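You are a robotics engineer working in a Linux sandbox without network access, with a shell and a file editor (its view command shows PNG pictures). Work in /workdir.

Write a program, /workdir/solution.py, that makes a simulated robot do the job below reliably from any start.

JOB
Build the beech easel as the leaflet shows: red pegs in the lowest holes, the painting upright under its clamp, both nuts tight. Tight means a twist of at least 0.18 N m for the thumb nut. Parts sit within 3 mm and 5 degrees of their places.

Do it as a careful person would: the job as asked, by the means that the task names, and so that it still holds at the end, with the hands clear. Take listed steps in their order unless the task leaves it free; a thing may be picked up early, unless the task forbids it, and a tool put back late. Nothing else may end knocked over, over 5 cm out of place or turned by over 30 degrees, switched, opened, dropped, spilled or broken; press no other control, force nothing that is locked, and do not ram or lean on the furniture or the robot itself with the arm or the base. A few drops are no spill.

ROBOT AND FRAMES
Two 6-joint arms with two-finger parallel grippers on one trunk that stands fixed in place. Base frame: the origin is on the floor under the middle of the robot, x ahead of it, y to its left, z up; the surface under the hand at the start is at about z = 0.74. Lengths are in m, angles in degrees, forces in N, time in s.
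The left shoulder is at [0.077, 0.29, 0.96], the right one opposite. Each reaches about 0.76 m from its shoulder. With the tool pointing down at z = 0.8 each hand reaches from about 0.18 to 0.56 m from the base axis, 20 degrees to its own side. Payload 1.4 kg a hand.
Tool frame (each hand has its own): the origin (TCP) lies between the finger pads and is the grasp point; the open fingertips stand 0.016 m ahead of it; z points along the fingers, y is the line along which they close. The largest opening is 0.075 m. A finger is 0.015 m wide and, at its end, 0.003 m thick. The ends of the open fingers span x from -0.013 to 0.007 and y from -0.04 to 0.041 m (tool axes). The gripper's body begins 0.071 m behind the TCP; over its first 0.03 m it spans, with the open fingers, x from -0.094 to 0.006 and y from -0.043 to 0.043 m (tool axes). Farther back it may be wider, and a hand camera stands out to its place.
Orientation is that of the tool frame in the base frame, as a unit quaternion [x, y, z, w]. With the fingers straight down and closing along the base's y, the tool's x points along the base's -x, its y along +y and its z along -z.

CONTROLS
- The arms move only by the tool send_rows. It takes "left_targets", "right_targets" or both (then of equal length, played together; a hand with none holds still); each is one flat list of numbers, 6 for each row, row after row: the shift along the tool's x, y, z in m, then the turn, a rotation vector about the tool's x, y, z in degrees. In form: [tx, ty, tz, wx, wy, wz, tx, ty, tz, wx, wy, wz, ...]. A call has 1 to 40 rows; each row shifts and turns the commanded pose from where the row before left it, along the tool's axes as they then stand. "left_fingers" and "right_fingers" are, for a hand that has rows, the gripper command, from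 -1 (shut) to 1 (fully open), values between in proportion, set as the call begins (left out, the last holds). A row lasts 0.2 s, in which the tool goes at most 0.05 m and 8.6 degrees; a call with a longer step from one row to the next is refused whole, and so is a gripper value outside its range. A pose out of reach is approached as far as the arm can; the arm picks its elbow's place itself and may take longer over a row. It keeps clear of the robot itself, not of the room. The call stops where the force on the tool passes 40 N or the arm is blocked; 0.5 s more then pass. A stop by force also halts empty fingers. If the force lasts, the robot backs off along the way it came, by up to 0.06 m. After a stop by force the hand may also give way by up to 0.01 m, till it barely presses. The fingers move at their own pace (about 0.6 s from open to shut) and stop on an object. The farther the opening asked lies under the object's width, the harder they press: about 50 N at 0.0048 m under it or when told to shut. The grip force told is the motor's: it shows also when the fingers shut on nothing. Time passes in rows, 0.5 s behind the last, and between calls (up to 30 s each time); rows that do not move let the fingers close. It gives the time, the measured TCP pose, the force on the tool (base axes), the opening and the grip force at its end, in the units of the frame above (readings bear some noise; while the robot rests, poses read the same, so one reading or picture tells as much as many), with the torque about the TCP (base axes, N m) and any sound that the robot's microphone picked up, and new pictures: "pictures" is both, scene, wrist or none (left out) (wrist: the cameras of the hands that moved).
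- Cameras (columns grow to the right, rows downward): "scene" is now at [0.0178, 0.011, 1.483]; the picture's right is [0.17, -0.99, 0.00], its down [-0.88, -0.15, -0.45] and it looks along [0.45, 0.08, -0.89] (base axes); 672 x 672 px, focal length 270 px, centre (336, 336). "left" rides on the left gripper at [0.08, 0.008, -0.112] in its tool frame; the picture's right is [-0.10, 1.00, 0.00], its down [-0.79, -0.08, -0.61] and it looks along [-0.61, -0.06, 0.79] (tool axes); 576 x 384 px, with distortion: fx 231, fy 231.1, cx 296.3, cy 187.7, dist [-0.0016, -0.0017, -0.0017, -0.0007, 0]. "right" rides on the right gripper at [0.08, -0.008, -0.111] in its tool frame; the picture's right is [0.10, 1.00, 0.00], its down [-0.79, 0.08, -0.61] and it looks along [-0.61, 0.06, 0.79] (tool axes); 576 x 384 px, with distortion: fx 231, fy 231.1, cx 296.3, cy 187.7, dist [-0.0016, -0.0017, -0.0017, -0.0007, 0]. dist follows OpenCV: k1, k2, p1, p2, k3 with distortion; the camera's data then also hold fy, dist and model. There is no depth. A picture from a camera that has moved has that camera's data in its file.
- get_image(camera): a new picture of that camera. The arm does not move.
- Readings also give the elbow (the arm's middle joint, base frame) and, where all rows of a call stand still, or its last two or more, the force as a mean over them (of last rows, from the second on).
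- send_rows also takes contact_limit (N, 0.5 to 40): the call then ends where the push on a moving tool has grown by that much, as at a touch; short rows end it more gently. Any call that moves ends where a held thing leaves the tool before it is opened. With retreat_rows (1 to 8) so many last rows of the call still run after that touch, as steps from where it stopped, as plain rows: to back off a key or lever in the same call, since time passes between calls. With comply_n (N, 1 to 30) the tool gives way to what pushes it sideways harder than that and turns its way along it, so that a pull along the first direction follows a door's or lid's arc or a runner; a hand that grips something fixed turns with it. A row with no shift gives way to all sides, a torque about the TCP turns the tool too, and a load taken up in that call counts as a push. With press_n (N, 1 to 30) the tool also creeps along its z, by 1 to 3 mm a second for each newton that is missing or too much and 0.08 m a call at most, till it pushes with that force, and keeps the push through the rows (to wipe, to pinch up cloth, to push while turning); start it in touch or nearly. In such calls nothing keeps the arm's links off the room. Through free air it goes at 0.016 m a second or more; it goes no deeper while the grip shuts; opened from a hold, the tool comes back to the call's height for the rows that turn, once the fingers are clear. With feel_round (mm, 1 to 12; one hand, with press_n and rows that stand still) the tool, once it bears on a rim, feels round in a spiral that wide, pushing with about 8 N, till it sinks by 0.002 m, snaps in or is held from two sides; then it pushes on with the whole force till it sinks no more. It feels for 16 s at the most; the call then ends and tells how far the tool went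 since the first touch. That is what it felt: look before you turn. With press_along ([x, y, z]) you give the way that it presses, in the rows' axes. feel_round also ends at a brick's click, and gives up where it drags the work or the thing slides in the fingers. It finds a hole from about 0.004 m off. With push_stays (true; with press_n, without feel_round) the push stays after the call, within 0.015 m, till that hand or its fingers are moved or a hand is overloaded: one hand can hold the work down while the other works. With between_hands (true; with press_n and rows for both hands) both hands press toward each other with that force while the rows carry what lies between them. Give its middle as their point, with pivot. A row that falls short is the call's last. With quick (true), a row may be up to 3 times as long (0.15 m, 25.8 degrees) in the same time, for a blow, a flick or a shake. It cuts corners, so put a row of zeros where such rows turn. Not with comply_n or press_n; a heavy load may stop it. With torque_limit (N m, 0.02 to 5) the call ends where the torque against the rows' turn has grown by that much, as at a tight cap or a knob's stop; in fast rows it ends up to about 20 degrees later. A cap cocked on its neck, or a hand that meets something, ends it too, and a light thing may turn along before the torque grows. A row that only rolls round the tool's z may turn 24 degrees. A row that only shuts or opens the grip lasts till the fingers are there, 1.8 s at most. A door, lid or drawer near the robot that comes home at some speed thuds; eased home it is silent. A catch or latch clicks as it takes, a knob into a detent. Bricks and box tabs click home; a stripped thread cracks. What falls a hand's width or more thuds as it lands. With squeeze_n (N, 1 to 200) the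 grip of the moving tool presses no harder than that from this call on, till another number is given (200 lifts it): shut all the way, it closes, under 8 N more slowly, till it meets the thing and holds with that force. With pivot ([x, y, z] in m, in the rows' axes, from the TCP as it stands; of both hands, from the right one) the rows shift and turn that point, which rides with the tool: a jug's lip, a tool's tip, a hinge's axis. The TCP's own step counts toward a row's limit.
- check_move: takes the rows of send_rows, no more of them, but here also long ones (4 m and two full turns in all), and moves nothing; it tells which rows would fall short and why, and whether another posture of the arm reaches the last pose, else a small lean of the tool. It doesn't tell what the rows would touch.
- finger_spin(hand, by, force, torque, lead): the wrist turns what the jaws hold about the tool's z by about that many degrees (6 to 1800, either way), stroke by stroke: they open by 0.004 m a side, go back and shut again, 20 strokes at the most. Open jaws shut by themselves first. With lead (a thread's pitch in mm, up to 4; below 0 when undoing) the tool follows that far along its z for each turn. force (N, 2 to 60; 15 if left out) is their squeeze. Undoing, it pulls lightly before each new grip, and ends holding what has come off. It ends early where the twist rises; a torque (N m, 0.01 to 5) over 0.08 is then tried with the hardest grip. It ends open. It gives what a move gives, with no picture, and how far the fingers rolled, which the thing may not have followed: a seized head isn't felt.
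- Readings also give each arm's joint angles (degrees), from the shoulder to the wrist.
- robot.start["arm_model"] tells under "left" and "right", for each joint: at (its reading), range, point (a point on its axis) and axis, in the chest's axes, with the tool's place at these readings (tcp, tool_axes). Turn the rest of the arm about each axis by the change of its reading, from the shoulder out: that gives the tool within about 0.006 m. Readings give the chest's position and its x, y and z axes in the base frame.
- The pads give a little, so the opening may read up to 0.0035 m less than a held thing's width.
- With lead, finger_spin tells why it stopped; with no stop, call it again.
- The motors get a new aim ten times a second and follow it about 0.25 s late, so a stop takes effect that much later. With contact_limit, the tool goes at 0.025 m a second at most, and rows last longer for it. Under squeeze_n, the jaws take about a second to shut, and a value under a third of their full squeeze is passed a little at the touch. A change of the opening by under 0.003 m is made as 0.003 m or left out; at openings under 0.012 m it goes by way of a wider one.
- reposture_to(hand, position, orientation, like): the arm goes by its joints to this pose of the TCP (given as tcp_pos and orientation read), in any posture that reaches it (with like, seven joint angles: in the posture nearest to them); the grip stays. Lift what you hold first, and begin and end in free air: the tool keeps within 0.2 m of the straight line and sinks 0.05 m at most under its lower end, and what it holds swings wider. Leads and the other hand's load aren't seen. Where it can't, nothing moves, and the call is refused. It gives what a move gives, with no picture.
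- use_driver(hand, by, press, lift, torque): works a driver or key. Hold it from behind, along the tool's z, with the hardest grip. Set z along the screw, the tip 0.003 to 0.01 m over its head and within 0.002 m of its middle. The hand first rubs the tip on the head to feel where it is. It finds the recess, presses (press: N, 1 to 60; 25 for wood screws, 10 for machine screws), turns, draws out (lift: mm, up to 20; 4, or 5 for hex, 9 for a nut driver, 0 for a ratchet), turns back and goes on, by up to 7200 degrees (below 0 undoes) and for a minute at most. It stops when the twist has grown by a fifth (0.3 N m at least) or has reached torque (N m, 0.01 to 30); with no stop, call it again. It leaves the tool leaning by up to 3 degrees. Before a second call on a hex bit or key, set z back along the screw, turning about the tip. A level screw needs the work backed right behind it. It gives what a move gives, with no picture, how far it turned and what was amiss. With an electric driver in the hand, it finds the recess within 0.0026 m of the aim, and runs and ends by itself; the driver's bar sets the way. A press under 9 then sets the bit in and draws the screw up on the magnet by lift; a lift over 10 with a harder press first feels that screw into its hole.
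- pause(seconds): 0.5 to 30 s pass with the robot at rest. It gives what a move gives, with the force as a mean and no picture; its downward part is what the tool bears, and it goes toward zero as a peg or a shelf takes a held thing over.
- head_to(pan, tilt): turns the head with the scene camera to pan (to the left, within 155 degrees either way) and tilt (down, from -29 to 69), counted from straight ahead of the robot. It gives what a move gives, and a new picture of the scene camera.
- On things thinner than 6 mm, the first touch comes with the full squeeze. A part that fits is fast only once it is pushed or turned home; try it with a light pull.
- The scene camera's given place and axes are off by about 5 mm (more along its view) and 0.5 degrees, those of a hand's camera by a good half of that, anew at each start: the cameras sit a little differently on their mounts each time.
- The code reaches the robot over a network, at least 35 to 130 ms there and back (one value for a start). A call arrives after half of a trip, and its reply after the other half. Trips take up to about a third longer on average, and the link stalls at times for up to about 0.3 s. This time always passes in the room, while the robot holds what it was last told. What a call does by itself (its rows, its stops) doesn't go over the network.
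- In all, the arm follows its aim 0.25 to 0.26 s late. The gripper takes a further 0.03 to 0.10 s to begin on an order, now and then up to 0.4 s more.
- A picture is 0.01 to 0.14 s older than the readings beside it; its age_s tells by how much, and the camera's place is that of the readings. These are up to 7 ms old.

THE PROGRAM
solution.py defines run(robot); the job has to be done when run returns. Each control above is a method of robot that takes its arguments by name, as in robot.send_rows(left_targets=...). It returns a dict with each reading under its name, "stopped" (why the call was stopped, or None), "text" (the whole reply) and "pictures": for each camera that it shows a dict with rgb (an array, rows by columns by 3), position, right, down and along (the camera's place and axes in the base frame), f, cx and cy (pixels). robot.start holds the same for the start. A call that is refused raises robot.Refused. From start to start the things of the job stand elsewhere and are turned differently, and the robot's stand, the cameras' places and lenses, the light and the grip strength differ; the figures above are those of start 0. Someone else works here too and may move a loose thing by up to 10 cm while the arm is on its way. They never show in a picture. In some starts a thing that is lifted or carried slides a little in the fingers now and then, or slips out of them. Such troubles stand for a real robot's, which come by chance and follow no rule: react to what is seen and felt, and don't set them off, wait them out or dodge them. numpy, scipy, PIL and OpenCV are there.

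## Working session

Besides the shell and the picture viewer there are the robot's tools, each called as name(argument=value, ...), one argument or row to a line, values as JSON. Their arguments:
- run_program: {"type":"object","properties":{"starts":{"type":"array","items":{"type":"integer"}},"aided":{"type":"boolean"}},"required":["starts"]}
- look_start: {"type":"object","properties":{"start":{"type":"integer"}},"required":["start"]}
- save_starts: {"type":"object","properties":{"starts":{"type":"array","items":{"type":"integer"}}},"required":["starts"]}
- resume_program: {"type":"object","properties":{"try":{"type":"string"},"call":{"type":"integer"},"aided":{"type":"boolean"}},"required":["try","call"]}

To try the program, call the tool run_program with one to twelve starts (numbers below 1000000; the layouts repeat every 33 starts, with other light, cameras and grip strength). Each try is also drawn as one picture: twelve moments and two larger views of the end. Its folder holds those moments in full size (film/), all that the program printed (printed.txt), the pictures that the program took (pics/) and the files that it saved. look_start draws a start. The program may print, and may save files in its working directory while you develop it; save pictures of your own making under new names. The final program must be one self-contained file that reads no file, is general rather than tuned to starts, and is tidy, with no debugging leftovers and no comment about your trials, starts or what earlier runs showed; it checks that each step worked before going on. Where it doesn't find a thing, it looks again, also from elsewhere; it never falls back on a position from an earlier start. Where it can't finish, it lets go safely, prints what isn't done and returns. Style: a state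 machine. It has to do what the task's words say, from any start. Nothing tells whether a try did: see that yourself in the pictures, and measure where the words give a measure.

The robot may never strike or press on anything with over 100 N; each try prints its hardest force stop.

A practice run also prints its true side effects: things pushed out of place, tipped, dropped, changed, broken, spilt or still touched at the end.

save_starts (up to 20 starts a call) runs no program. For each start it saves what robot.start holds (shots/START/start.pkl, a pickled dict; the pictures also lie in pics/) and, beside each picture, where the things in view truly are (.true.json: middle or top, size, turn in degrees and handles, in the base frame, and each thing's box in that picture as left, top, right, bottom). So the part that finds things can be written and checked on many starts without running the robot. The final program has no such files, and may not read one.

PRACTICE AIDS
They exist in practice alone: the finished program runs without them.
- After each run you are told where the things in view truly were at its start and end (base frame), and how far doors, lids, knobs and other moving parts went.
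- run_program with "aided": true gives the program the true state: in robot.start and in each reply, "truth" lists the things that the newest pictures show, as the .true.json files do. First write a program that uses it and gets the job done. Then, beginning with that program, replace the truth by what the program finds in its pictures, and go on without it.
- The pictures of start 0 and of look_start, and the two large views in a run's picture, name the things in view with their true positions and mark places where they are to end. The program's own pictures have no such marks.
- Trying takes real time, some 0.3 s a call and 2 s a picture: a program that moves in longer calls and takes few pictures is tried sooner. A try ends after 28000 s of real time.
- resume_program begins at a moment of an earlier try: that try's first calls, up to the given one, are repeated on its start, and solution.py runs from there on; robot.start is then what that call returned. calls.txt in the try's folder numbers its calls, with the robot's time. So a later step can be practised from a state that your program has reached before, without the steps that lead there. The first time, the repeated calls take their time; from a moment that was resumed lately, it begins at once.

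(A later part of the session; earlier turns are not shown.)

```bash
cd /workdir/dev; cat eye.py belief.py world.py
```

```text
# ---------------------------------------------------------------- pictures

class Picture:
    """One camera picture with its lens."""

    def __init__(self, data):
        self.rgb = np.ascontiguousarray(data['rgb'][:, :, :3]).astype(np.float32)
        self.height, self.width = self.rgb.shape[:2]
        self.f = np.array([data['f'], data.get('fy', data['f'])])
        self.centre = np.array([data['cx'], data['cy']]) - 0.5
        self.dist = np.array(data.get('dist', np.zeros(5)), float)
        axes = Rotation.from_matrix(np.c_[data['right'], data['down'], data['along']]).as_matrix()
        self.read_pose = at(data['position'], axes)
        self.dark = 0.06 * float(self.rgb.mean()) + 2.0

    def project(self, points):
        """Pixels of points given in the camera's frame."""
        p = points[..., :2] / np.maximum(points[..., 2:], 1e-3)
        x, y = p[..., 0], p[..., 1]
        r2 = np.minimum(x * x + y * y, 4.0)
        k1, k2, p1, p2, k3 = self.dist
        radial = 1 + r2 * (k1 + r2 * (k2 + r2 * k3))
        return np.stack([x * radial + 2 * p1 * x * y + p2 * (r2 + 2 * x * x),
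                         y * radial + 2 * p2 * x * y + p1 * (r2 + 2 * y * y)], -1) * self.f + self.centre

    def inside(self, pixels, border=3):
        return ((pixels >= border) & (pixels <= [self.width - 1 - border, self.height - 1 - border])).all(-1)

    def sample(self, pixels, image=None):
        if not pixels.size:
            return np.zeros(pixels.shape[:-1] + (3,), np.float32)
        pixels = pixels.astype(np.float32)
        return cv2.remap(self.rgb if image is None else image, pixels[..., 0], pixels[..., 1], cv2.INTER_LINEAR,
                         borderMode=cv2.BORDER_REPLICATE)

    def tones(self, rgb):
        """Warmth (red against blue) and brightness, both as logarithms."""
        rgb = np.maximum(rgb, 0) + self.dark
        return np.log(rgb[..., 0] / rgb[..., 2]), np.log(rgb @ np.float32([0.3, 0.55, 0.15]))


def cast(things, eye, rays):
    """First meeting of rays with things (shape, pose): distance, normal, surface and the thing's number."""
    n = len(rays)
    distance, normal = np.full(n, np.inf), np.tile(UP, (n, 1))
    surface, owner = np.zeros(n, int), np.full(n, -1)
    for k, (shape, T) in enumerate(things):
        origin, local = T[:3, :3].T @ (eye - T[:3, 3]), rays @ T[:3, :3]
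        with np.errstate(divide='ignore', invalid='ignore'):
            a, b = (shape.lo - 1e-5 - origin) / local, (shape.hi + 1e-5 - origin) / local
        enter, leave = np.minimum(a, b).max(1), np.maximum(a, b).min(1)
        near = np.nonzero((enter <= leave) & (leave > 0) & (enter < distance))[0]
        if len(near):
            d, nrm, s = shape.cast(origin, local[near])
            first = d < distance[near]
            hit = near[first]
            distance[hit], normal[hit], surface[hit], owner[hit] = d[first], nrm[first] @ T[:3, :3].T, s[first], k
    return distance, normal, surface, owner


class Edges:
    """The edge points of some things that a picture should show, and the steps in colour found across each."""

    def __init__(self, picture, camera, things, wanted, spacing=4.0):
        self.picture, self.camera = picture, camera
        eye, f = camera[:3, 3], picture.f[0]
        rows = [np.zeros((0, 11))]
        for k in wanted:
            shape, T = things[k]
            if not shape.lines and not shape.circles:
                continue
            local_eye = apply(inv(T), eye)
            away = max(np.linalg.norm(local_eye - np.clip(local_eye, shape.lo, shape.hi)), 0.06)
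            p, t, e = shape.outline(local_eye, spacing * away / f)
            rows.append(np.c_[apply(T, p), t @ T[:3, :3].T, p, e + 1000 * k, np.full(len(p), k)])
        rows = np.vstack(rows)
        seen = apply(inv(camera), rows[:, :3])
        rows = rows[(seen[:, 2] > 0.02) & picture.inside(picture.project(seen), 4)]
        ray = rows[:, :3] - eye
        away = np.linalg.norm(ray, axis=1)
        across = np.cross(ray, rows[:, 3:6]) / away[:, None]
        broad = np.linalg.norm(across, axis=1)
        across = unit(across)
        depth = ray @ camera[:3, 2]
        aside = across * (1.5 * depth / f)[:, None]
        met = cast(things, eye, unit(np.vstack([ray, ray - aside, ray + aside])))
        distance, normal, surface, owner = [m.reshape(3, len(rows), *m.shape[1:]) for m in met]
        front = (owner[1:] != rows[:, 10]) & (distance[1:] < away - 0.004)
        warmth, light = WARMTH[surface[1:]], BRIGHTNESS[surface[1:]] + 0.5 * (normal[1:, :, 2] - 1)
        alike = (surface[1] == surface[2]) & ((normal[1] * normal[2]).sum(1) > 0.93)
        keep = ((distance[0] > away - 0.0006) & (broad > 0.25) & ~front.any(0) & ~alike
                & (owner[1:] == rows[:, 10]).any(0))
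        rows, self.warmth, self.light = rows[keep], warmth[:, keep], light[:, keep]
        self.point, self.local = rows[:, :3], rows[:, 6:9]
        with np.errstate(invalid='ignore'):
            bold = (np.abs(np.diff(self.warmth, axis=0)) > 0.7) | (np.abs(np.diff(self.light, axis=0)) > 0.7)
        self.plain = np.where(bold[0], 1.0, 0.35)
        self.edge, self.thing = rows[:, 9].astype(int), rows[:, 10].astype(int)
        self.pixel = self.pixels(self.point)
        along = unit(self.pixels(self.point + 1e-4 * rows[:, 3:6]) - self.pixel)
        self.normal = along[:, ::-1] * [1, -1]
        self.gain = np.stack([((self.pixels(self.point + 1e-5 * e) - self.pixel) * self.normal).sum(1) / 1e-5
                              for e in np.eye(3)], 1)
        side = np.sign((self.gain * across[keep]).sum(1))[:, None]
        self.normal, self.gain = self.normal * side, self.gain * side

    def pixels(self, points):
        return self.picture.project(apply(inv(self.camera), points))

    def search(self, reach):
        """Scores the colour steps within reach pixels of each point against the step expected there."""
        t = np.arange(-2 * int(reach) - 6, 2 * int(reach) + 7) / 2.0
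        line = self.pixel[:, None] + t[:, None] * self.normal[:, None]
        along = (self.normal[:, ::-1] * [1, -1])[:, None]
        rgb = sum(self.picture.sample(line + s * along) for s in (-1.2, 0.0, 1.2)) / 3
        slope = (rgb[:, 6:-4] - rgb[:, 4:-6]) + 0.7 * (rgb[:, 7:-3] - rgb[:, 3:-7])
        slope = np.linalg.norm(slope + 0.7 * slope.mean(-1, keepdims=True), axis=-1)
        a, b, c = slope[:, :-2], slope[:, 1:-1], slope[:, 2:]
        peak = (b > a) & (b >= c) & self.picture.inside(line[:, 6:-6], 2)
        place = t[6:-6] + 0.25 * (a - c) / np.minimum(a - 2 * b + c, -1e-6)
        before = self.picture.tones((rgb[:, 1:-11] + rgb[:, 2:-10] + rgb[:, 3:-9]) / 3)
        after = self.picture.tones((rgb[:, 9:-3] + rgb[:, 10:-2] + rgb[:, 11:-1]) / 3)
        warmer, brighter = after[0] - before[0], after[1] - before[1]
        want_warmer, want_brighter = [(v[1] - v[0])[:, None] for v in (self.warmth, self.light)]
        with np.errstate(invalid='ignore', divide='ignore'):
            by_colour = np.clip(warmer / want_warmer * 2.2 - 0.2, 0, 1)
            by_light = np.where(np.abs(want_brighter) > 0.22, np.clip(brighter * np.sign(want_brighter) / 0.2 - 0.2, 0, 1),
                                0.6 * np.clip(np.hypot(brighter, 0.5 * warmer) / 0.2 - 0.3, 0, 1))
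            score = np.where(np.abs(want_warmer) > 0.7, by_colour, by_light)
            for tone, want in zip((before[0], after[0]), self.warmth):
                score = score * np.nan_to_num(np.clip((0.95 - np.abs(tone - want[:, None])) / 0.35, 0, 1), nan=1.0)
        strongest = maximum_filter1d(b, 9, axis=1)
        score = np.where(peak, score * np.clip(2.5 * b / (strongest + 1e-6) - 1.25, 0, 1), 0.0)
        best = np.argsort(-score, axis=1)[:, :min(8, 2 + int(reach) // 3)]
        self.score, self.place = np.take_along_axis(score, best, 1), np.take_along_axis(place, best, 1)
        self.place = np.where(self.score > 0, self.place, 0.0)
        return self

    def match(self, moved, width):
        """For points moved by so many pixels: where their edges lie, and how sure that is (0 to 1)."""
        like = self.score * np.exp(-0.5 * ((self.place - moved[:, None]) / width) ** 2)
        sharp = like ** 3
        sure = like.max(1)
        return (sharp * self.place).sum(1) / (sharp.sum(1) + 1e-30), sure


# ---------------------------------------------------------------- what is known, and how well
# One Kalman filter holds the errors of the joint readings, the cameras' mounts and the parts' poses.

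def spread(shift_mm, turn_degrees):
    return np.r_[np.ones(3) * shift_mm * MM, np.radians(np.ones(3) * turn_degrees)]


def on_table(shift_mm, turn_degrees):
    return spread((shift_mm, shift_mm, 0.05), (0.05, 0.05, turn_degrees))


class Belief:
    def __init__(self):
        self.mean, self.covariance = np.zeros(0), np.zeros((0, 0))

    def grow(self, n):
        self.mean, self.covariance = np.pad(self.mean, (0, n)), np.pad(self.covariance, (0, n))
        return np.arange(len(self.mean) - n, len(self.mean))

    def fade(self, slots, keep, noise):
        """Keeps a share of what is known of some numbers and adds noise to them."""
        scale = np.ones(len(self.mean))
        scale[slots] = keep
        self.mean = self.mean * scale
        self.covariance = self.covariance * np.outer(scale, scale)
        self.covariance[slots, slots] += np.square(noise)

    def root(self):
        values, vectors = np.linalg.eigh(self.covariance)
        return vectors * np.sqrt(np.maximum(values, 0))


class Frame:
    """A pose within a parent frame (or in the base frame), uncertain by a twist about a pivot."""

    def __init__(self, belief):
        self.belief, self.slots = belief, belief.grow(6)
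        self.parent, self.nominal, self.pivot, self.spread = None, SAME, np.zeros(3), np.zeros(6)

    def fix(self, parent, nominal, doubt, pivot=None):
        self.parent, self.nominal, self.spread = parent, nominal, doubt
        self.pivot = nominal[:3, 3] if pivot is None else pivot
        self.belief.fade(self.slots, 0, doubt)
        return self

    def stir(self, doubt):
        self.belief.fade(self.slots, 1, doubt)

    def local(self):
        return about(self.pivot, twisted(self.belief.mean[self.slots])) @ self.nominal

    def pose(self):
        return self.parent.pose() @ self.local() if self.parent else self.local()

    def jacobian(self):
        """How each number of the state moves this frame, as twists about the base's origin."""
        J = self.parent.jacobian() if self.parent else np.zeros((6, len(self.belief.mean)))
        T = self.parent.pose() if self.parent else SAME
        axes, pivot = T[:3, :3], apply(T, self.pivot + self.belief.mean[self.slots[:3]])
        J[:, self.slots] = np.block([[axes, np.cross(pivot, axes.T).T], [np.zeros((3, 3)), axes]])
        return J


class Tool:
    """A hand's true frame: its joint readings are off by a steady part and by one that changes as it moves."""
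    STEADY = np.radians([1.7, 1.8, 1.8, 1.8, 1.8, 1.8])
    CHANGING = np.radians([0.25, 0.25, 0.3, 0.35, 0.35, 0.4])

    def __init__(self, belief, hand, readings):
        self.belief, self.hand, self.readings = belief, hand, readings
        self.steady, self.changing = belief.grow(6), belief.grow(6)
        belief.fade(self.steady, 0, self.STEADY)
        belief.fade(self.changing, 0, self.CHANGING)

    def moved(self, readings):
        keep = math.exp(-max(norm(readings - self.readings) - 0.1, 0) / 25)
        self.belief.fade(self.changing, keep, self.CHANGING * math.sqrt(1 - keep * keep))
        self.readings = readings

    def offset(self):
        return np.degrees(self.belief.mean[self.steady] + self.belief.mean[self.changing])

    def angles(self):
        return self.readings + self.offset()

    def pose(self):
        return fk(self.hand, self.angles())

    def jacobian(self):
        J = np.zeros((6, len(self.belief.mean)))
        J[:, self.steady] = J[:, self.changing] = joint_twists(self.hand, self.angles())
        return J


class Fit:
    """Moves the state so that the edges of some things fall on the edges in a picture.

    The scenery is a function that gives all things as (shape, pose, frame); the chosen frames are fitted.
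    """

    def __init__(self, picture, camera, scenery, chosen):
        self.picture, self.camera, self.scenery, self.chosen = picture, camera, scenery, chosen
        self.belief = belief = camera.belief
        prior, root = belief.mean, belief.root()
        self.step, self.information, doubt = np.zeros(len(prior)), np.eye(len(prior)), None
        for _ in range(6):
            edges, rows = self.edges(7.0 if doubt is None or doubt > 3 else 4.0)
            if len(rows) < 5:
                break
            rows = rows @ root
            now = float(np.percentile(norm(rows), 85))
            doubt = now if doubt is None else min(now, doubt)
            moved = self.improve(edges, rows, doubt, doubt / now)
            belief.mean = prior + root @ self.step
            if doubt < 1.0 and moved < 0.6:
                break
            doubt = max(doubt / 3, min(moved / 4, doubt * 0.9))
        self.mean, self.covariance = belief.mean, root @ np.linalg.solve(self.information, root.T)
        self.seen, self.support = self.judge()
        belief.mean = prior

    def edges(self, spacing):
        things = self.scenery()
        wanted = [k for k, thing in enumerate(things) if thing[2] in self.chosen]
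        edges = Edges(self.picture, self.camera.pose(), [thing[:2] for thing in things], wanted, spacing)
        self.owners = [thing[2] for thing in things]
        rows, own = np.zeros((len(edges.point), len(self.belief.mean))), self.camera.jacobian()
        for k in np.unique(edges.thing):
            its = edges.thing == k
            gain = edges.gain[its]
            rows[its] = np.c_[gain, np.cross(edges.point[its], gain)] @ (things[k][2].jacobian() - own)
        return edges, rows

    def improve(self, edges, rows, doubt, share):
        """One round: a sampled search where the doubt (pixels) is large, then weighted least squares."""
        reach, width = int(np.clip(3 * doubt + 3, 4, 48)), float(np.clip(doubt / 3, 0.9, 5.0))
        edges.search(reach)
        change = self.sample(edges, rows, reach, width, share) if doubt > 1.5 else np.zeros(len(self.step))
        _, edge, count = np.unique(edges.edge, return_inverse=True, return_counts=True)
        bias = 0.15 ** 2 + (0.12 * MM * norm(edges.gain)) ** 2
        for width in (width * 1.3, width, width, width):
            found, sure = edges.match(rows @ change, width)
            weight = sure / ((0.45 * width) ** 2 + count[edge] * (bias + (0.25 * (width - 0.9)) ** 2))
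            self.information = np.eye(len(change)) + (rows.T * weight) @ rows
            change = np.linalg.solve(self.information, (rows.T * weight) @ found - self.step)
        self.step = self.step + change
        return float(np.percentile(np.abs(rows @ change), 90))

    def sample(self, edges, rows, reach, width, share):
        values, vectors = np.linalg.eigh(rows.T @ rows / len(rows))
        modes = vectors[:, -int(np.clip((np.sqrt(np.abs(values)) * share > 0.25 * width).sum(), 1, 6)):]
        moves = (rows @ modes)[::len(rows) // 500 + 1].astype(np.float32)
        grid = np.arange(-2 * reach, 2 * reach + 1) / 2
        like = (edges.score[..., None] * np.exp(-0.5 * ((edges.place[..., None] - grid) / width) ** 2)).max(1)
        like = like[::len(rows) // 500 + 1]
        random = np.random.default_rng(0)
        mean, covariance = np.zeros(modes.shape[1]), np.eye(modes.shape[1]) * share ** 2 * 1.3
        for _ in range(4):
            tried = np.vstack([mean, random.multivariate_normal(mean, covariance, 700)]).astype(np.float32)
            index = np.clip(np.rint(2 * tried @ moves.T).astype(int) + 2 * reach, 0, 4 * reach)
            score = like[np.arange(len(like)), index].mean(1) - 0.004 * ((tried + self.step @ modes) ** 2).sum(1)
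            best = tried[np.argsort(-score)[:20]]
            mean, covariance = best[0], np.atleast_2d(np.cov(best.T)) * 1.2 + 1e-9 * np.eye(len(mean))
        return modes @ mean

    def judge(self):
        """For each chosen frame: how many edge points should show, and what share of them does."""
        edges, _ = self.edges(4.0)
        sure = edges.search(3).match(np.zeros(len(edges.point)), 1.0)[1]
        seen, support = {}, {}
        for frame in self.chosen:
            its = np.isin(edges.thing, [k for k, owner in enumerate(self.owners) if owner is frame])
            seen[frame] = float(edges.plain[its].sum())
            support[frame] = float(sure[its] @ edges.plain[its] / (seen[frame] + 1e-9))
        self.final = edges
        return seen, support

    def accept(self):
        self.belief.mean, self.belief.covariance = self.mean, self.covariance


# ---------------------------------------------------------------- the world as believed

def read_pose(reply, hand):
    return at(reply[hand + '_tcp_pos'], Rotation.from_quat(reply[hand + '_orientation']).as_matrix())


def read_angles(reply, hand):
    """The six joint readings, with their rounding evened out by the read pose."""
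    q = np.array(reply[hand + '_joint angles'])[[0, 1, 3, 4, 5, 6]]
    T, J = fk(hand, q), joint_twists(hand, q)
    J = np.vstack([T[:3, :3].T @ (J[:3] + np.cross(J[3:].T, T[:3, 3]).T), T[:3, :3].T @ J[3:]])
    weight = np.repeat([3.5, 0.9], 3)
    wanted = np.r_[twist(T, read_pose(reply, hand)) * weight, np.zeros(6)]
    return q + np.degrees(np.linalg.lstsq(np.vstack([J * weight[:, None], np.eye(6)]), wanted, rcond=None)[0])


class Part(Frame):
    """One part: loose on the table, in a hand or built in, once it has been found."""

    def __init__(self, belief, kind):
        super().__init__(belief)
        self.kind, self.found, self.seat = kind, False, None

    def lay(self, T, doubt):
        self.found, self.seat = True, None
        self.fix(None, T, doubt, apply(T, self.kind.shape.middle))

    def middle(self):
        return apply(self.pose(), self.kind.shape.middle)

    def play(self):
        """How far the part may be shifted unnoticed: in the fingers, on the table or in its seat."""
        if isinstance(self.parent, Tool):
            return spread((3, 0.2, 3), (0.3, 5, 0.3))
        return spread(1.5, 2) if self.parent else on_table(5, 0 if self.kind.round else 3)

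    def loose(self):
        return self.found and self.seat is None and self.parent is None


class World:
    def __init__(self, start):
        self.belief = Belief()
        self.tools = {hand: Tool(self.belief, hand, read_angles(start, hand)) for hand in HANDS}
        self.opening = {hand: start[hand + '_opening'] for hand in HANDS}
        self.cameras = {'scene': Frame(self.belief)}
        for hand in HANDS:
            mount = inv(read_pose(start, hand)) @ Picture(start['pictures'][hand]).read_pose
            self.cameras[hand] = Frame(self.belief).fix(self.tools[hand], mount, spread(2.2, 0.3))
        self.parts = [Part(self.belief, kind) for kind in KINDS.values() for _ in kind.seats]
        self.sill = self.parts[0]
        self.furniture, self.table = Obstacles(), np.zeros((2, 2))

    def table_room(self, points):
        """How far points lie within the table's edges."""
        return np.minimum(points[..., :2] - self.table[0], self.table[1] - points[..., :2]).min(-1)

    def read(self, reply):
        for hand in HANDS:
            self.tools[hand].moved(read_angles(reply, hand))
            self.opening[hand] = reply[hand + '_opening']

    def aim_head(self, picture):
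        self.cameras['scene'].fix(None, picture.read_pose, spread(5, 0.5))

    def held(self, hand):
        return next((part for part in self.parts if part.found and part.parent is self.tools[hand]), None)

    def scenery(self):
        things = [(TABLE, shift(z=TABLE_Z), None)]
        things += [(part.kind.shape, part.pose(), part) for part in self.parts if part.found]
        for hand, tool in self.tools.items():
            T, pad = tool.pose(), shift(y=self.opening[hand] / 2)
            things += [(FINGER, T @ pad, tool), (FINGER, T @ MIRROR @ pad, tool), (PALM, T, None)]
        return things

    def fit(self, picture, camera, chosen, loosened=()):
        """Fits the chosen frames, allowing that the loosened parts have been shifted."""
        covariance = self.belief.covariance
        for part in loosened:
            part.stir(part.play())
        fit = Fit(picture, self.cameras[camera], self.scenery, chosen)
        self.belief.covariance = covariance
        return fit

    def look(self, picture, camera):
        """Learns from a picture; gives, for each part in view, the share of its edges that were found."""
        chosen = [part for part in self.parts if part.found]
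        fit, loosened = self.fit(picture, camera, chosen), []
        for part in chosen:
            suspect = part.parent and part.seat is None or part is self.sill or fit.support[part] < 0.6
            if suspect and fit.seen[part] > 8 and fit.support[part] < 0.93:
                other = self.fit(picture, camera, chosen, loosened + [part])
                gain = sum((other.support[p] - fit.support[p]) * fit.seen[p] for p in chosen)
                if gain > 2 + 0.04 * fit.seen[part] and other.support[part] > 0.4:
                    fit, loosened = other, loosened + [part]
        support = {part: fit.support[part] for part in chosen if fit.seen[part] > 8}
        if min(support.values(), default=1) < 0.28:
            fit = self.fit(picture, camera, [part for part in chosen if support.get(part, 1) >= 0.28], loosened)
        fit.accept()
        return support
```

```bash
cd /workdir/dev; cat arms.py builder.py harness.py e3.py e4.py
```

```text
# ---------------------------------------------------------------- moving the arms
# Moves are planned in true joint angles. The aim that is sent leads each joint by what its friction holds it back.

class Trouble(Exception):
    """A step did not go as it should."""


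def eased(count):
    share = np.arange(1, count + 1) / count
    return share - 0.8 * np.sin(2 * math.pi * share) / (2 * math.pi)


def within(axes, shift_mm, turn_degrees):
    """A tolerance along and about the axes of a pose."""
    return np.kron(np.eye(2), axes[:3, :3].T) / spread(shift_mm, turn_degrees)[:, None]


class Arms:
    ROW = np.array([0.046, 8.0])
    SAG = np.array([0.0, -0.13, -0.17, 0.0, 0.0, 0.0])
    SCATTER = np.array([0.11, 0.28, 0.24, 0.11, 0.08, 0.08])
    LEAST_STEP = np.array([0.18, 0.5, 0.4, 0.13, 0.11, 0.11])

    def __init__(self, robot, world):
        self.robot, self.world = robot, world
        self.aim = {hand: world.tools[hand].readings for hand in HANDS}
        self.learned = {hand: np.zeros((2, 6)) for hand in HANDS}

    def call(self, control, **arguments):
        try:
            reply = getattr(self.robot, control)(**arguments)
        except self.robot.Refused as refusal:
            raise Trouble(f'{control} was refused: {refusal}') from refusal
        self.world.read(reply)
        return reply

    def readings(self, hand):
        return self.world.tools[hand].readings

    def send(self, hand, aims, opening=None, pictures='none', **options):
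        """Plays aims (in the readings' angles) as rows and gives the last reply."""
        poses = [fk(hand, self.aim[hand])]
        for aim in np.clip(aims, LIMITS[:, 0] + 0.7, LIMITS[:, 1] - 0.7):
            for count in itertools.count(1):
                P = fk(hand, np.linspace(self.aim[hand], aim, count + 1))
                if (np.transpose(gap(P[:-1], P[1:])) <= self.ROW).all():
                    break
            poses += list(P[1:])
            self.aim[hand] = aim
        rows = twist(np.array(poses[:-1]), np.array(poses[1:])) * np.repeat([1, math.degrees(1)], 3)
        if opening is not None:
            options[hand + '_fingers'] = float(np.clip(2 * opening / FULL_OPENING - 1, -1, 1))
        for first in range(0, len(rows), 40):
            options[hand + '_targets'] = np.round(rows[first:first + 40], 9).ravel().tolist()
            reply = self.call('send_rows', pictures=pictures if first + 40 >= len(rows) else 'none', **options)
            if reply['stopped'] or 'out of reach' in reply['text']:
                self.aim[hand] = self.readings(hand)
                if 'contact_limit' not in options and 'torque_limit' not in options:
                    raise Trouble(f'the {hand} arm stopped: {reply["stopped"] or "out of reach"}')
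                break
        return reply

    @staticmethod
    def friction(q):
        return np.array([0.5, 1.15 + 0.96 * math.sin(math.radians(q[1])), 1.05, 1.22, 1.14, 0.82])

    def follow(self, hand, way, rest=2, learn=True, **options):
        """Goes through true joint angles, one set a row, and rests there."""
        way = np.asarray(way) - self.world.tools[hand].offset()
        if not np.isfinite(way).all():
            raise Trouble(f'the {hand} arm cannot reach there')
        start, learned, joints = self.readings(hand), self.learned[hand], np.arange(6)
        learned *= math.exp(-norm(way[-1] - start) / 80)
        place, sense, aims = start, np.zeros(6, int), []
        for q in way:
            moves = np.abs(q - place) > 0.1
            sense, place = np.where(moves, np.sign(q - place).astype(int), sense), np.where(moves, q, place)
            aims.append(place + self.SAG + sense * (self.friction(q) + learned[sense.clip(0), joints]))
        reply = self.send(hand, aims + [aims[-1]] * rest + [place + self.SAG] * (rest > 0), **options)
        if learn and rest and not reply['stopped']:
            short = sense * (place - self.readings(hand))
            learned[sense.clip(0), joints] += np.where(np.abs(self.readings(hand) - start) > 0.15, 0.6, 0.4) * short
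            np.clip(learned, -0.5 * self.friction(place), 0.8 * self.friction(place), out=learned)
        return reply

    def levers(self, hand, point):
        """What one degree of each joint does at a point that rides with the tool, as twists (6x6)."""
        J = joint_twists(hand, self.world.tools[hand].angles())
        J[:3] += np.cross(J[3:].T, point).T
        return J * math.radians(1)

    def nudge(self, hand, pose, tolerance, point):
        """The small move of a few joints that best brings the tool to a pose, or None if there is no gain.

        The tolerance is a matrix that turns an error (a twist about the point, in the base's axes) into a cost.
        """
        tool = self.world.tools[hand]
        J = tolerance @ self.levers(hand, point)
        wanted = tolerance @ twist(SAME, inv(at(point)) @ pose @ inv(tool.pose()) @ at(point))
        options = [(wanted @ wanted - 1.0, None)]
        for count in range(1, 7):
            for joints in map(list, itertools.combinations(range(6), count)):
                change = np.zeros(6)
                change[joints] = np.linalg.lstsq(J[:, joints], wanted, rcond=None)[0]
                change = np.sign(change) * np.maximum(np.abs(change), self.LEAST_STEP)
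                cost = np.square(J @ change - wanted).sum() + np.square(J * self.SCATTER)[:, joints].sum()
                options.append((cost, change))
        return min(options, key=lambda option: option[0])[1]

    def settle(self, hand, pose, tolerance, point=None, tries=4):
        tool = self.world.tools[hand]
        for _ in range(tries):
            change = self.nudge(hand, pose, tolerance, pose[:3, 3] if point is None else point)
            if change is None:
                break
            self.follow(hand, [tool.angles() + change], rest=3)

    def glide(self, hand, *poses, stride=0.02, **options):
        """Goes straight through true tool poses."""
        ends = (self.world.tools[hand].pose(),) + poses
        return self.follow(hand, ik(hand, np.vstack([line(A, B, stride) for A, B in zip(ends, ends[1:])])), **options)

    def travel(self, hand, space, goal, **options):
        """Goes round the obstacles to true joint angles."""
        tool = self.world.tools[hand]
        path = space.path(tool.angles(), goal, tool.offset()) if np.isfinite(goal).all() else None
        if path is None:
            raise Trouble(f'no free way for the {hand} arm')
        way = []
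        for a, b in zip(path, path[1:]):
            P = fk(hand, np.linspace(a, b, 11))
            length = np.sum(gap(P[:-1], P[1:]), axis=1) / self.ROW
            way += list(a + (b - a) * eased(int(1.8 * length.max()) + 2)[:, None])
        return self.follow(hand, way, **options)

    def grip(self, hand, opening, **options):
        return self.send(hand, [self.aim[hand]] * 2, opening, **options)

    def rebase(self, hand):
        """Makes the aim exactly known again after a stop or a press."""
        aim = self.readings(hand) + self.SAG
        T = fk(hand, aim)
        self.call('reposture_to', hand=hand, position=T[:3, 3].tolist(),
                  orientation=Rotation.from_matrix(T[:3, :3]).as_quat().tolist(), like=np.insert(aim, 2, 0).tolist())
        self.aim[hand] = aim

# ---------------------------------------------------------------- the job, as a state machine

class Builder:
    """Each state is a method that does one step and gives the next state."""

    def __init__(self, robot):
        self.world = World(robot.start)
        self.arms, self.planner = Arms(robot, self.world), Planner(self.world)
        self.move, self.state, self.troubles = None, self.survey, 0

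    def run(self):
        while self.state:
            self.step()

    def step(self):
        try:
            self.state = self.state()
        except Trouble as trouble:
            print(f'Trouble: {trouble}.')
            self.troubles += 1
            self.state = self.recover if self.troubles < 4 else None

    # -------- helpers

    def look(self, reply, camera):
        return self.world.look(Picture(reply['pictures'][camera]), camera)

    def space(self, hand, opening=None):
        world, held = self.world, self.world.held(hand)
        load = carried(held.local(), part_balls(held.kind)) if held else None
        other = whole_arm(OTHER[hand], world.tools[OTHER[hand]].angles())
        return Space(hand, opening or world.opening[hand], self.planner.obstacles(), load, other)

    def park(self, hand):
        if np.abs(self.world.tools[hand].angles() - parked(hand)).max() > 8:
            self.arms.travel(hand, self.space(hand), parked(hand))

    def reach(self, hand, pose, stand_off, opening=None):
        """Travels to the first of some steps back from a pose that is free and within reach, and looks."""
        space, tool = self.space(hand, opening), self.world.tools[hand]
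        q = ik(hand, np.array([back(pose) for back in stand_off] + [pose]))
        good = joint_margin(q - tool.offset()) > 2
        good[good] = space.clearance(q[good]) > 0.012
        reply = self.arms.travel(hand, space, q[good.argmax() if good.any() else -1], opening=opening, pictures='wrist')
        return self.look(reply, hand)

    # -------- states

    def survey(self):
        return self.choose

    def choose(self):
        kind = next((kind for kind in KINDS.values() if self.planner.open_seats(kind)), None)
        if kind is None:
            return None
        self.move = self.planner.next_move(kind)
        if self.move is None:
            raise Trouble(f'no way to take the {kind.name}')
        self.park(OTHER[self.move.hand])
        return self.approach

    def approach(self):
        move, hand = self.move, self.move.hand
        opening = float(min(move.grasp.width + move.slack[0], FULL_OPENING))
        above = self.planner.ways(move.part.pose(), move.grasp)[0]
        seen = self.reach(hand, above, [lambda T: shift(z=0.04) @ T @ shift(z=-0.01), lambda T: shift(z=0.02) @ T], opening)
        if seen.get(move.part, 1) > 0.28:
            above = self.planner.ways(move.part.pose(), move.grasp)[0]
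            seen = self.look(self.arms.glide(hand, above, pictures='wrist'), hand)
        return self.take if seen.get(move.part, 1) > 0.28 else self.search

    def take(self):
        move, hand, part = self.move, self.move.hand, self.move.part
        tool, grip = self.world.tools[hand], part.pose() @ move.grasp.poses
        self.arms.glide(hand, grip @ shift(z=-move.grasp.overlap - 0.004), grip, stride=0.008)
        self.arms.settle(hand, grip, within(grip, (1.5, 1.5, 1.0), 1.5))
        error = twist(grip, tool.pose()) * [1, 0, 1, 0, 1, 0]
        self.arms.grip(hand, 0.0, squeeze_n=part.kind.squeeze)
        if not -0.004 < self.world.opening[hand] - move.grasp.width < 0.002:
            raise Trouble(f'the {part.kind.name} is not between the fingers')
        doubt = spread((1.2, 0.3, 1.2), (0.7, 2.0, 0.5))
        part.fix(tool, inv(move.grasp.poses @ twisted(error)), doubt, np.zeros(3))
        self.look(self.arms.glide(hand, shift(z=Planner.LIFT) @ tool.pose(), pictures='wrist'), hand)
        return self.lay if move.seat is None or part is self.world.sill else self.offer

    def target(self):
        move = self.move
        return move.target if move.seat is None else self.planner.easel() @ move.target

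    def holding_at(self, pose):
        """The tool's pose that puts the held part at a pose."""
        return pose @ inv(self.move.part.local())

    def snug(self):
        return within(self.planner.easel(), 0.5 + 1.0 * np.abs(self.move.part.kind.way_in), (0.8, 0.8, 0.4))

    def mouth(self):
        return apply(self.move.part.pose(), self.move.part.kind.mouth)

    def lay(self):
        move, hand, part = self.move, self.move.hand, self.move.part
        self.reach(hand, self.holding_at(shift(z=0.02) @ self.target()), [lambda T: shift(z=0.015) @ T])
        self.arms.glide(hand, *[self.holding_at(shift(z=z) @ self.target()) for z in (0.01, -0.002)], stride=0.006, learn=False)
        T = part.pose()
        level = at(T[:3, 3] * [1, 1, 0]) @ rz(heading((T @ inv(self.target()))[:3, 0])) @ at(self.target()[:3, 3] * [-1, -1, 0]) @ self.target()
        if move.seat is None:
            part.lay(level, on_table(1.5, 1.5))
        else:
            part.lay(level @ inv(move.target), on_table(1.5, 1.5))
            part.seat = move.seat
        return self.release

    def offer(self):
        move, hand, kind = self.move, self.move.hand, self.move.part.kind

        def before(distance):
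            return self.holding_at(self.planner.easel() @ at(-kind.way_in * (kind.entry + distance)) @ move.target)

        self.reach(hand, before(HOVER), [lambda T: shift(z=0.025) @ T, lambda T: shift(z=0.012) @ T])
        self.look(self.arms.glide(hand, before(HOVER), stride=0.01, pictures='wrist'), hand)
        self.arms.settle(hand, before(0.004), self.snug(), self.mouth())
        self.look(self.arms.grip(hand, None, pictures='wrist'), hand)
        self.arms.settle(hand, before(0.004), self.snug(), self.mouth())
        return self.insert

    def insert(self):
        move, hand, part = self.move, self.move.hand, self.move.part
        part.fix(self.world.sill, move.target, spread(0.4, 0.5))
        part.seat = move.seat
        return self.release

    def release(self):
        move, hand = self.move, self.move.hand
        tool = self.world.tools[hand]
        self.arms.grip(hand, float(min(move.grasp.width + move.slack[1], FULL_OPENING)))
        self.look(self.arms.glide(hand, tool.pose() @ shift(z=-move.grasp.overlap - 0.008), stride=0.01, pictures='wrist'), hand)
        return self.choose

    def recover(self):
        move, hand, part = self.move, self.move.hand, self.move.part
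        tool = self.world.tools[hand]
        if self.world.opening[hand] < move.grasp.width - 0.004:
            part.lay(part.pose(), on_table(20, 20))
        self.arms.grip(hand, float(min(move.grasp.width + move.slack[0], FULL_OPENING)))
        self.arms.glide(hand, shift(z=0.03) @ tool.pose())
        self.arms.rebase(hand)
        self.arms.grip(hand, None, pictures='wrist')
        return self.search


def run(robot):
    Builder(robot).run()

import pickle,copyreg,os,time,zlib,traceback,base64,io
np.set_printoptions(precision=2,suppress=True,linewidth=200)
def _kind(n): return KINDS[n]
class _P(pickle.Pickler):
    def persistent_id(s,o):
        if isinstance(o,Kind): return ('k',o.name)
        if isinstance(o,Proxy): return ('r',)
        if isinstance(o,type) and globals().get(o.__name__) is o: return ('c',o.__name__)
        if type(o).__name__=='method': return ('m',o.__name__)
    def reducer_override(s,o):
        t=type(o)
        if globals().get(t.__name__) is t and not isinstance(o,type) and t.__module__==Kind.__module__ and hasattr(o,'__dict__'):
            return object.__new__,(t,),o.__dict__
        return NotImplemented
class _U(pickle.Unpickler):
    robot=None
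    def persistent_load(s,p):
        return KINDS[p[1]] if p[0]=='k' else s.robot if p[0]=='r' else globals().get(p[1],Dev) if p[0]=='c' else p[1]
def freeze(b):
    f=io.BytesIO(); _P(f).dump(b); return zlib.compress(f.getvalue(),1)
def thaw(data,robot=None):
    u=_U(io.BytesIO(zlib.decompress(data))); u.robot=robot; b=u.load()
    if isinstance(getattr(b,'state',None),str): b.state=getattr(b,b.state,b.state)
    return b
def pack(p):
    p=dict(p); p['rgb']=cv2.imencode('.png',np.ascontiguousarray(p['rgb'][:,:,:3]))[1]; return p
def unpack(p):
    p=dict(p); p['rgb']=cv2.imdecode(p['rgb'],1); return p
class Proxy:
    def __init__(s,robot,n=0): s.r,s.n,s.start,s.Refused,s.log,s.last,s.truth=robot,n,robot.start,robot.Refused,[],robot.start,robot.start.get('truth')
    def __getattr__(s,name):
        def f(**kw):
            s.n+=1
            try: r=getattr(s.r,name)(**kw)
            except s.Refused as e:
                print('  REFUSED',name,e); raise
            s.last=r
            if r.get('truth'): s.truth=r['truth']
            s.log.append((s.n,name,kw,{k:v for k,v in r.items() if k!='pictures'}))
            x=extra(r)
            if x: print('  #%d'%s.n,x)
            return r
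        return f
def extra(r):
    return ' | '.join(l for l in r['text'].split('\n') if l and not l.startswith(('time_s','left_','right_','left joints','right joints','chest','head pan','picture','truth')))[:600]
def vec(t): return '%s mm %s deg'%((t[:3]*1000).round(1),np.degrees(t[3:]).round(1))
def truth_errors(w,truth):
    out=[]
    for p in w.parts:
        c=[t for t in truth if NAME.get(t['name'])==p.kind.name]
        if p.found and c:
            t=min(c,key=lambda t:norm(p.middle()-t['centre'])); d=(p.middle()-t['centre'])*1000
            out.append((p,d,t))
    return out
class Dev(Builder):
    STOP=None
    def run(self):
        R=self.arms.robot; self.marks={}; LOOKS.clear(); marks={}
        try:
            while self.state:
                m=self.move
                print('#%d %.0fs %s %s'%(R.n,R.last['time_s'],self.state.__name__,'' if m is None or self.state.__name__=='choose' else '%s %s seat %s'%(m.part.kind.name,m.hand,m.seat)))
                marks[R.n,self.state.__name__]=freeze(self)
                if self.STOP and self.STOP(): break
                self.step()
        except Exception: traceback.print_exc(file=__import__('sys').stdout)
        pickle.dump(dict(marks=marks,log=R.log,looks=LOOKS),open('log.pkl','wb'))
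    def look(self,reply,camera,*a,**k):
        R=self.arms.robot
        if KEEP: LOOKS.append((R.n,camera,freeze(self),pack(reply['pictures'][camera]),reply.get('truth')))
        s=super().look(reply,camera,*a,**k); m=self.move
        e=''
        if m and reply.get('truth'):
            e=' '.join('%s%s'%(p.kind.name[:4],d.round(1)) for p,d,t in truth_errors(self.world,reply['truth']) if p is m.part or (p is self.world.sill and p.seat is not None))
        print('  look#%d'%R.n,' '.join('%s:%.2f'%(p.kind.name[:4],v) for p,v in s.items() if v<0.45 or m and p is m.part),e)
        return s
_settle=Arms.settle
def settle(self,hand,pose,tolerance,point=None,**k):
    t=self.world.tools[hand]; p=pose[:3,3] if point is None else point; out=[]; f=self.follow
    def err(): return (tolerance@twist(SAME,inv(at(p))@pose@inv(t.pose())@at(p)))
    out.append(err()); n=self.robot.n
    def g(*a,**kk): r=f(*a,**kk); out.append(err()); return r
    self.follow=g
    try: r=_settle(self,hand,pose,tolerance,point,**k)
    finally: del self.follow
    print('  settle',' '.join('%.1f'%norm(e) for e in out),out[-1].round(1)); return r
Arms.settle=settle
LOOKS=[]; KEEP=True
class Aided(Dev):
    def survey(self):
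        w,R=self.world,self.arms.robot
        for h in HANDS:
            f=w.fit(Picture(R.start['pictures'][h]),h,[w.tools[h]]); f.accept()
        for h in HANDS: self.arms.rebase(h); self.park(h)
        r=self.arms.call('head_to',pan=0,tilt=58); from_truth(w,r['truth'],1.5)
        w.aim_head(Picture(r['pictures']['scene'])); self.look(r,'scene')
        x=min(p.middle()[0] for p in w.parts)
        w.table=np.array([[TABLE0,-0.58],[TABLE0+0.68,0.56]])
        lf=[t for t in r['truth'] if t['name']=='leaflet']
        c,yaw=(lf[0]['centre'],lf[0]['yaw']) if lf else ([max(TABLE0+0.55,0.72),-0.06,0],-90)
        w.furniture.add(shift(c[0],c[1],TABLE_Z)@rz(yaw),np.array([[[-0.21,0.21],[-0.097,0.097],[0,0.09]],[[-0.21,0.21],[-0.045,0.097],[0.09,0.18]],[[-0.21,0.21],[0.007,0.097],[0.18,0.265]]]),'leaflet')
        assert self.planner.choose_site()
        print('site',self.planner.site[:2,3],heading(self.planner.site[:3,1]))
        return self.choose
    def search(self):
        w,p=self.world,self.move.part
        c=[T for k,T in true_poses(self.arms.robot.truth) if k is p.kind]
        o=[q for q in w.parts if q.kind is p.kind and q is not p]
        if o: c=[T for T in c if norm(apply(T,p.kind.shape.middle)-o[0].middle())>0.01]
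        p.lay(c[0],on_table(1.5,1 if not p.kind.round else 0.01)); return self.choose
TABLE0=0.245
RESUME=None
def launch(robot,cls):
    if RESUME:
        n,data=RESUME; b=thaw(base64.b64decode(data),Proxy(robot,n)); b.__class__=cls; b.state=getattr(b,b.state.__name__)
        if not hasattr(b,'troubles'): b.troubles=0
    else: b=cls(Proxy(robot))
    b.run()
class X(Aided):
    def before(self,distance):
        move=self.move; kind=move.part.kind
        return self.holding_at(self.planner.easel() @ at(-kind.way_in * (kind.entry + distance)) @ move.target)
    def offer(self):
        move, hand, kind = self.move, self.move.hand, self.move.part.kind; before=self.before
        self.reach(hand, before(HOVER), [lambda T: shift(z=0.025) @ T, lambda T: shift(z=0.012) @ T])
        return self.align
    def align(self):
        move, hand, kind = self.move, self.move.hand, self.move.part.kind; before=self.before
        self.arms.rebase(hand)
        self.look(self.arms.glide(hand, before(HOVER), stride=0.01, pictures='wrist'), hand)
        self.arms.settle(hand, before(0.004), within(self.planner.easel(), 0.5 + 2.0 * np.abs(kind.way_in), (1, 1, 0.5)), self.mouth(),tries=6)
        return self.insert
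    def err(self):
        move=self.move; T=self.target(); m=at(move.part.kind.mouth); E=at(np.zeros(3),move.target[:3,:3])
        t=twist(T@m,move.part.pose()@m); R=move.target[:3,:3]
        return np.r_[R@t[:3],R@t[3:]]
    def tell(self,what,r=None):
        hand=self.move.hand
        print('  ',what,vec(self.err()),'' if r is None else (r[hand+'_wrist_force'],r[hand+'_grasp_force'],r['time_s']))
    def truths(self,r,*names):
        print('   T',[(t['name'][-6:],t['centre'],t['yaw'],t['tilt']) for t in r['truth'] if any(n in t['name'] for n in names) and norm(np.array(t['centre'][:2])-self.planner.easel()[:2,3])<0.16])
    def way(self): return (self.world.tools[self.move.hand].pose()[:3,:3].T@self.planner.easel()[:3,:3]@self.move.part.kind.way_in).tolist()
    def feel(self,n=10,w=4):
        hand=self.move.hand
        r=self.arms.call('send_rows',**{hand+'_targets':[0.0]*6*5},press_n=n,feel_round=w,press_along=self.way(),pictures='wrist')
        self.arms.aim[hand]=self.arms.readings(hand)
        self.tell('felt',r); self.look(r,hand); self.tell('seen'); return r
    def seated(self):
        move=self.move; move.part.fix(self.world.sill, move.target, spread(0.5, 1.0)); move.part.seat = move.seat
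        return self.release
    def poise(self,gap=0.003,offset=(0,0,0),tilt=SAME,tries=10):
        move,hand,A=self.move,self.move.hand,self.arms; kind=move.part.kind; E=self.planner.easel()
        way=E[:3,:3]@kind.way_in; J=A.levers(hand,self.mouth()); along=way@J[:3]
        j=np.argmax(np.abs(along)/norm(J[:3].T)*[1,1,1,1,1,0]); self.step1=np.eye(6)[j]/along[j]; d=J@self.step1
        rim=E@at(np.array(offset)*MM-kind.way_in*self.rim)@about(apply(move.target,kind.mouth),tilt)@move.target
        pose=fk(hand,ik(hand,self.holding_at(rim))-self.step1*gap)
        W=np.vstack([within(E,0.2,(1,1,0.5))@(np.eye(6)-np.outer(d,np.r_[way,0,0,0])),np.r_[way,0,0,0]/0.0012])
        A.settle(hand,pose,W,self.mouth(),tries=tries); self.d=d
        return j
    def height(self): return -self.err()[:3]@self.move.part.kind.way_in
    def plunge(self,depth=0.002,**k):
        hand,A=self.move.hand,self.arms; q=self.world.tools[hand].angles(); go=self.height()-self.rim+depth
        return A.follow(hand,q+self.step1*np.linspace(0,go,4)[1:,None],learn=False,**k)
class X(Aided):
    def before(self,distance):
        move=self.move; kind=move.part.kind
        return self.holding_at(self.planner.easel() @ at(-kind.way_in * (kind.entry + distance)) @ move.target)
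    def offer(self):
        move, hand, kind = self.move, self.move.hand, self.move.part.kind; before=self.before
        self.reach(hand, before(HOVER), [lambda T: shift(z=0.025) @ T, lambda T: shift(z=0.012) @ T])
        return self.align
    def align(self):
        move, hand, kind = self.move, self.move.hand, self.move.part.kind; before=self.before
        self.arms.rebase(hand)
        self.look(self.arms.glide(hand, before(HOVER), stride=0.01, pictures='wrist'), hand)
        self.arms.settle(hand, before(0.004), within(self.planner.easel(), 0.5 + 2.0 * np.abs(kind.way_in), (1, 1, 0.5)), self.mouth(),tries=6)
        return self.insert
    def err(self):
        move=self.move; T=self.target(); m=at(move.part.kind.mouth); E=at(np.zeros(3),move.target[:3,:3])
        t=twist(T@m,move.part.pose()@m); R=move.target[:3,:3]
        return np.r_[R@t[:3],R@t[3:]]
    def tell(self,what,r=None):
        hand=self.move.hand
        print('  ',what,vec(self.err()),'' if r is None else (r[hand+'_wrist_force'],r[hand+'_grasp_force'],r['time_s']))
    def truths(self,r,*names):
        print('   T',[(t['name'][-6:],t['centre'],t['yaw'],t['tilt']) for t in r['truth'] if any(n in t['name'] for n in names) and norm(np.array(t['centre'][:2])-self.planner.easel()[:2,3])<0.16])
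    def way(self): return (self.world.tools[self.move.hand].pose()[:3,:3].T@self.planner.easel()[:3,:3]@self.move.part.kind.way_in).tolist()
    def feel(self,n=10,w=4):
        hand=self.move.hand
        r=self.arms.call('send_rows',**{hand+'_targets':[0.0]*6*5},press_n=n,feel_round=w,press_along=self.way(),pictures='wrist')
        self.arms.aim[hand]=self.arms.readings(hand)
        self.tell('felt',r); self.look(r,hand); self.tell('seen'); return r
    def seated(self):
        move=self.move; move.part.fix(self.world.sill, move.target, spread(0.5, 1.0)); move.part.seat = move.seat
        return self.release
    def poise(self,gap=0.003,offset=(0,0,0),tilt=SAME,tries=10):
        move,hand,A=self.move,self.move.hand,self.arms; kind=move.part.kind; E=self.planner.easel()
        way=E[:3,:3]@kind.way_in; J=A.levers(hand,self.mouth()); along=way@J[:3]
        j=np.argmax(np.abs(along)/norm(J[:3].T)*[1,1,1,1,1,0]); self.step1=np.eye(6)[j]/along[j]; d=J@self.step1
        rim=E@at(np.array(offset)*MM-kind.way_in*self.rim)@about(apply(move.target,kind.mouth),tilt)@move.target
        pose=fk(hand,ik(hand,self.holding_at(rim))-self.step1*gap)
        W=np.vstack([within(E,0.2,(1,1,0.5))@(np.eye(6)-np.outer(d,np.r_[way,0,0,0])),np.r_[way,0,0,0]/0.0012])
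        A.settle(hand,pose,W,self.mouth(),tries=tries); self.d=d
        return j
    def height(self): return -self.err()[:3]@self.move.part.kind.way_in
    def plunge(self,depth=0.002,**k):
        hand,A=self.move.hand,self.arms; q=self.world.tools[hand].angles(); go=self.height()-self.rim+depth
        return A.follow(hand,q+self.step1*np.linspace(0,go,4)[1:,None],learn=False,**k)
_f=Arms.follow
def follow(self,hand,way,**k):
    q0=self.readings(hand); want=np.asarray(way)[-1]-self.world.tools[hand].offset()-q0
    r=_f(self,hand,way,**k)
    if len(way)==1: NUD.append((want,self.readings(hand)-q0))
    return r
NUD=[]
Arms.follow=follow
class E(X):
    def align(self):
        move,hand,A=self.move,self.move.hand,self.arms; tool=self.world.tools[hand]; self.rim=0.028
        for off in [(0,0),(0,0),(0.7,0),(-0.7,0),(0,0.7),(0,-0.7),(0.7,0.7),(-0.7,-0.7)]:
            A.rebase(hand)
            self.look(A.glide(hand,self.before(0.004),stride=0.01,pictures='wrist'),hand)
            j=self.poise(offset=off+(0,)); self.tell('poised j%d %s'%(j+1,off))
            self.plunge(0.002); self.tell('plunged')
            if self.height()<0.0272:
                for z in (-0.007,-0.012,-0.017):
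                    r=A.glide(hand,self.before(z),stride=0.004,learn=False); self.tell('aim %.0f'%(z*1000+28),r)
                    if self.height()>0.028+z+0.004: break
            r=A.grip(hand,None,pictures='wrist'); self.look(r,hand); self.tell('seen'); self.truths(r,'sill','foot')
            A.glide(hand,self.before(0.008),stride=0.006,learn=False)
        pickle.dump(NUD,open('nud.pkl','wb'))
def run(robot): launch(robot,E)
```

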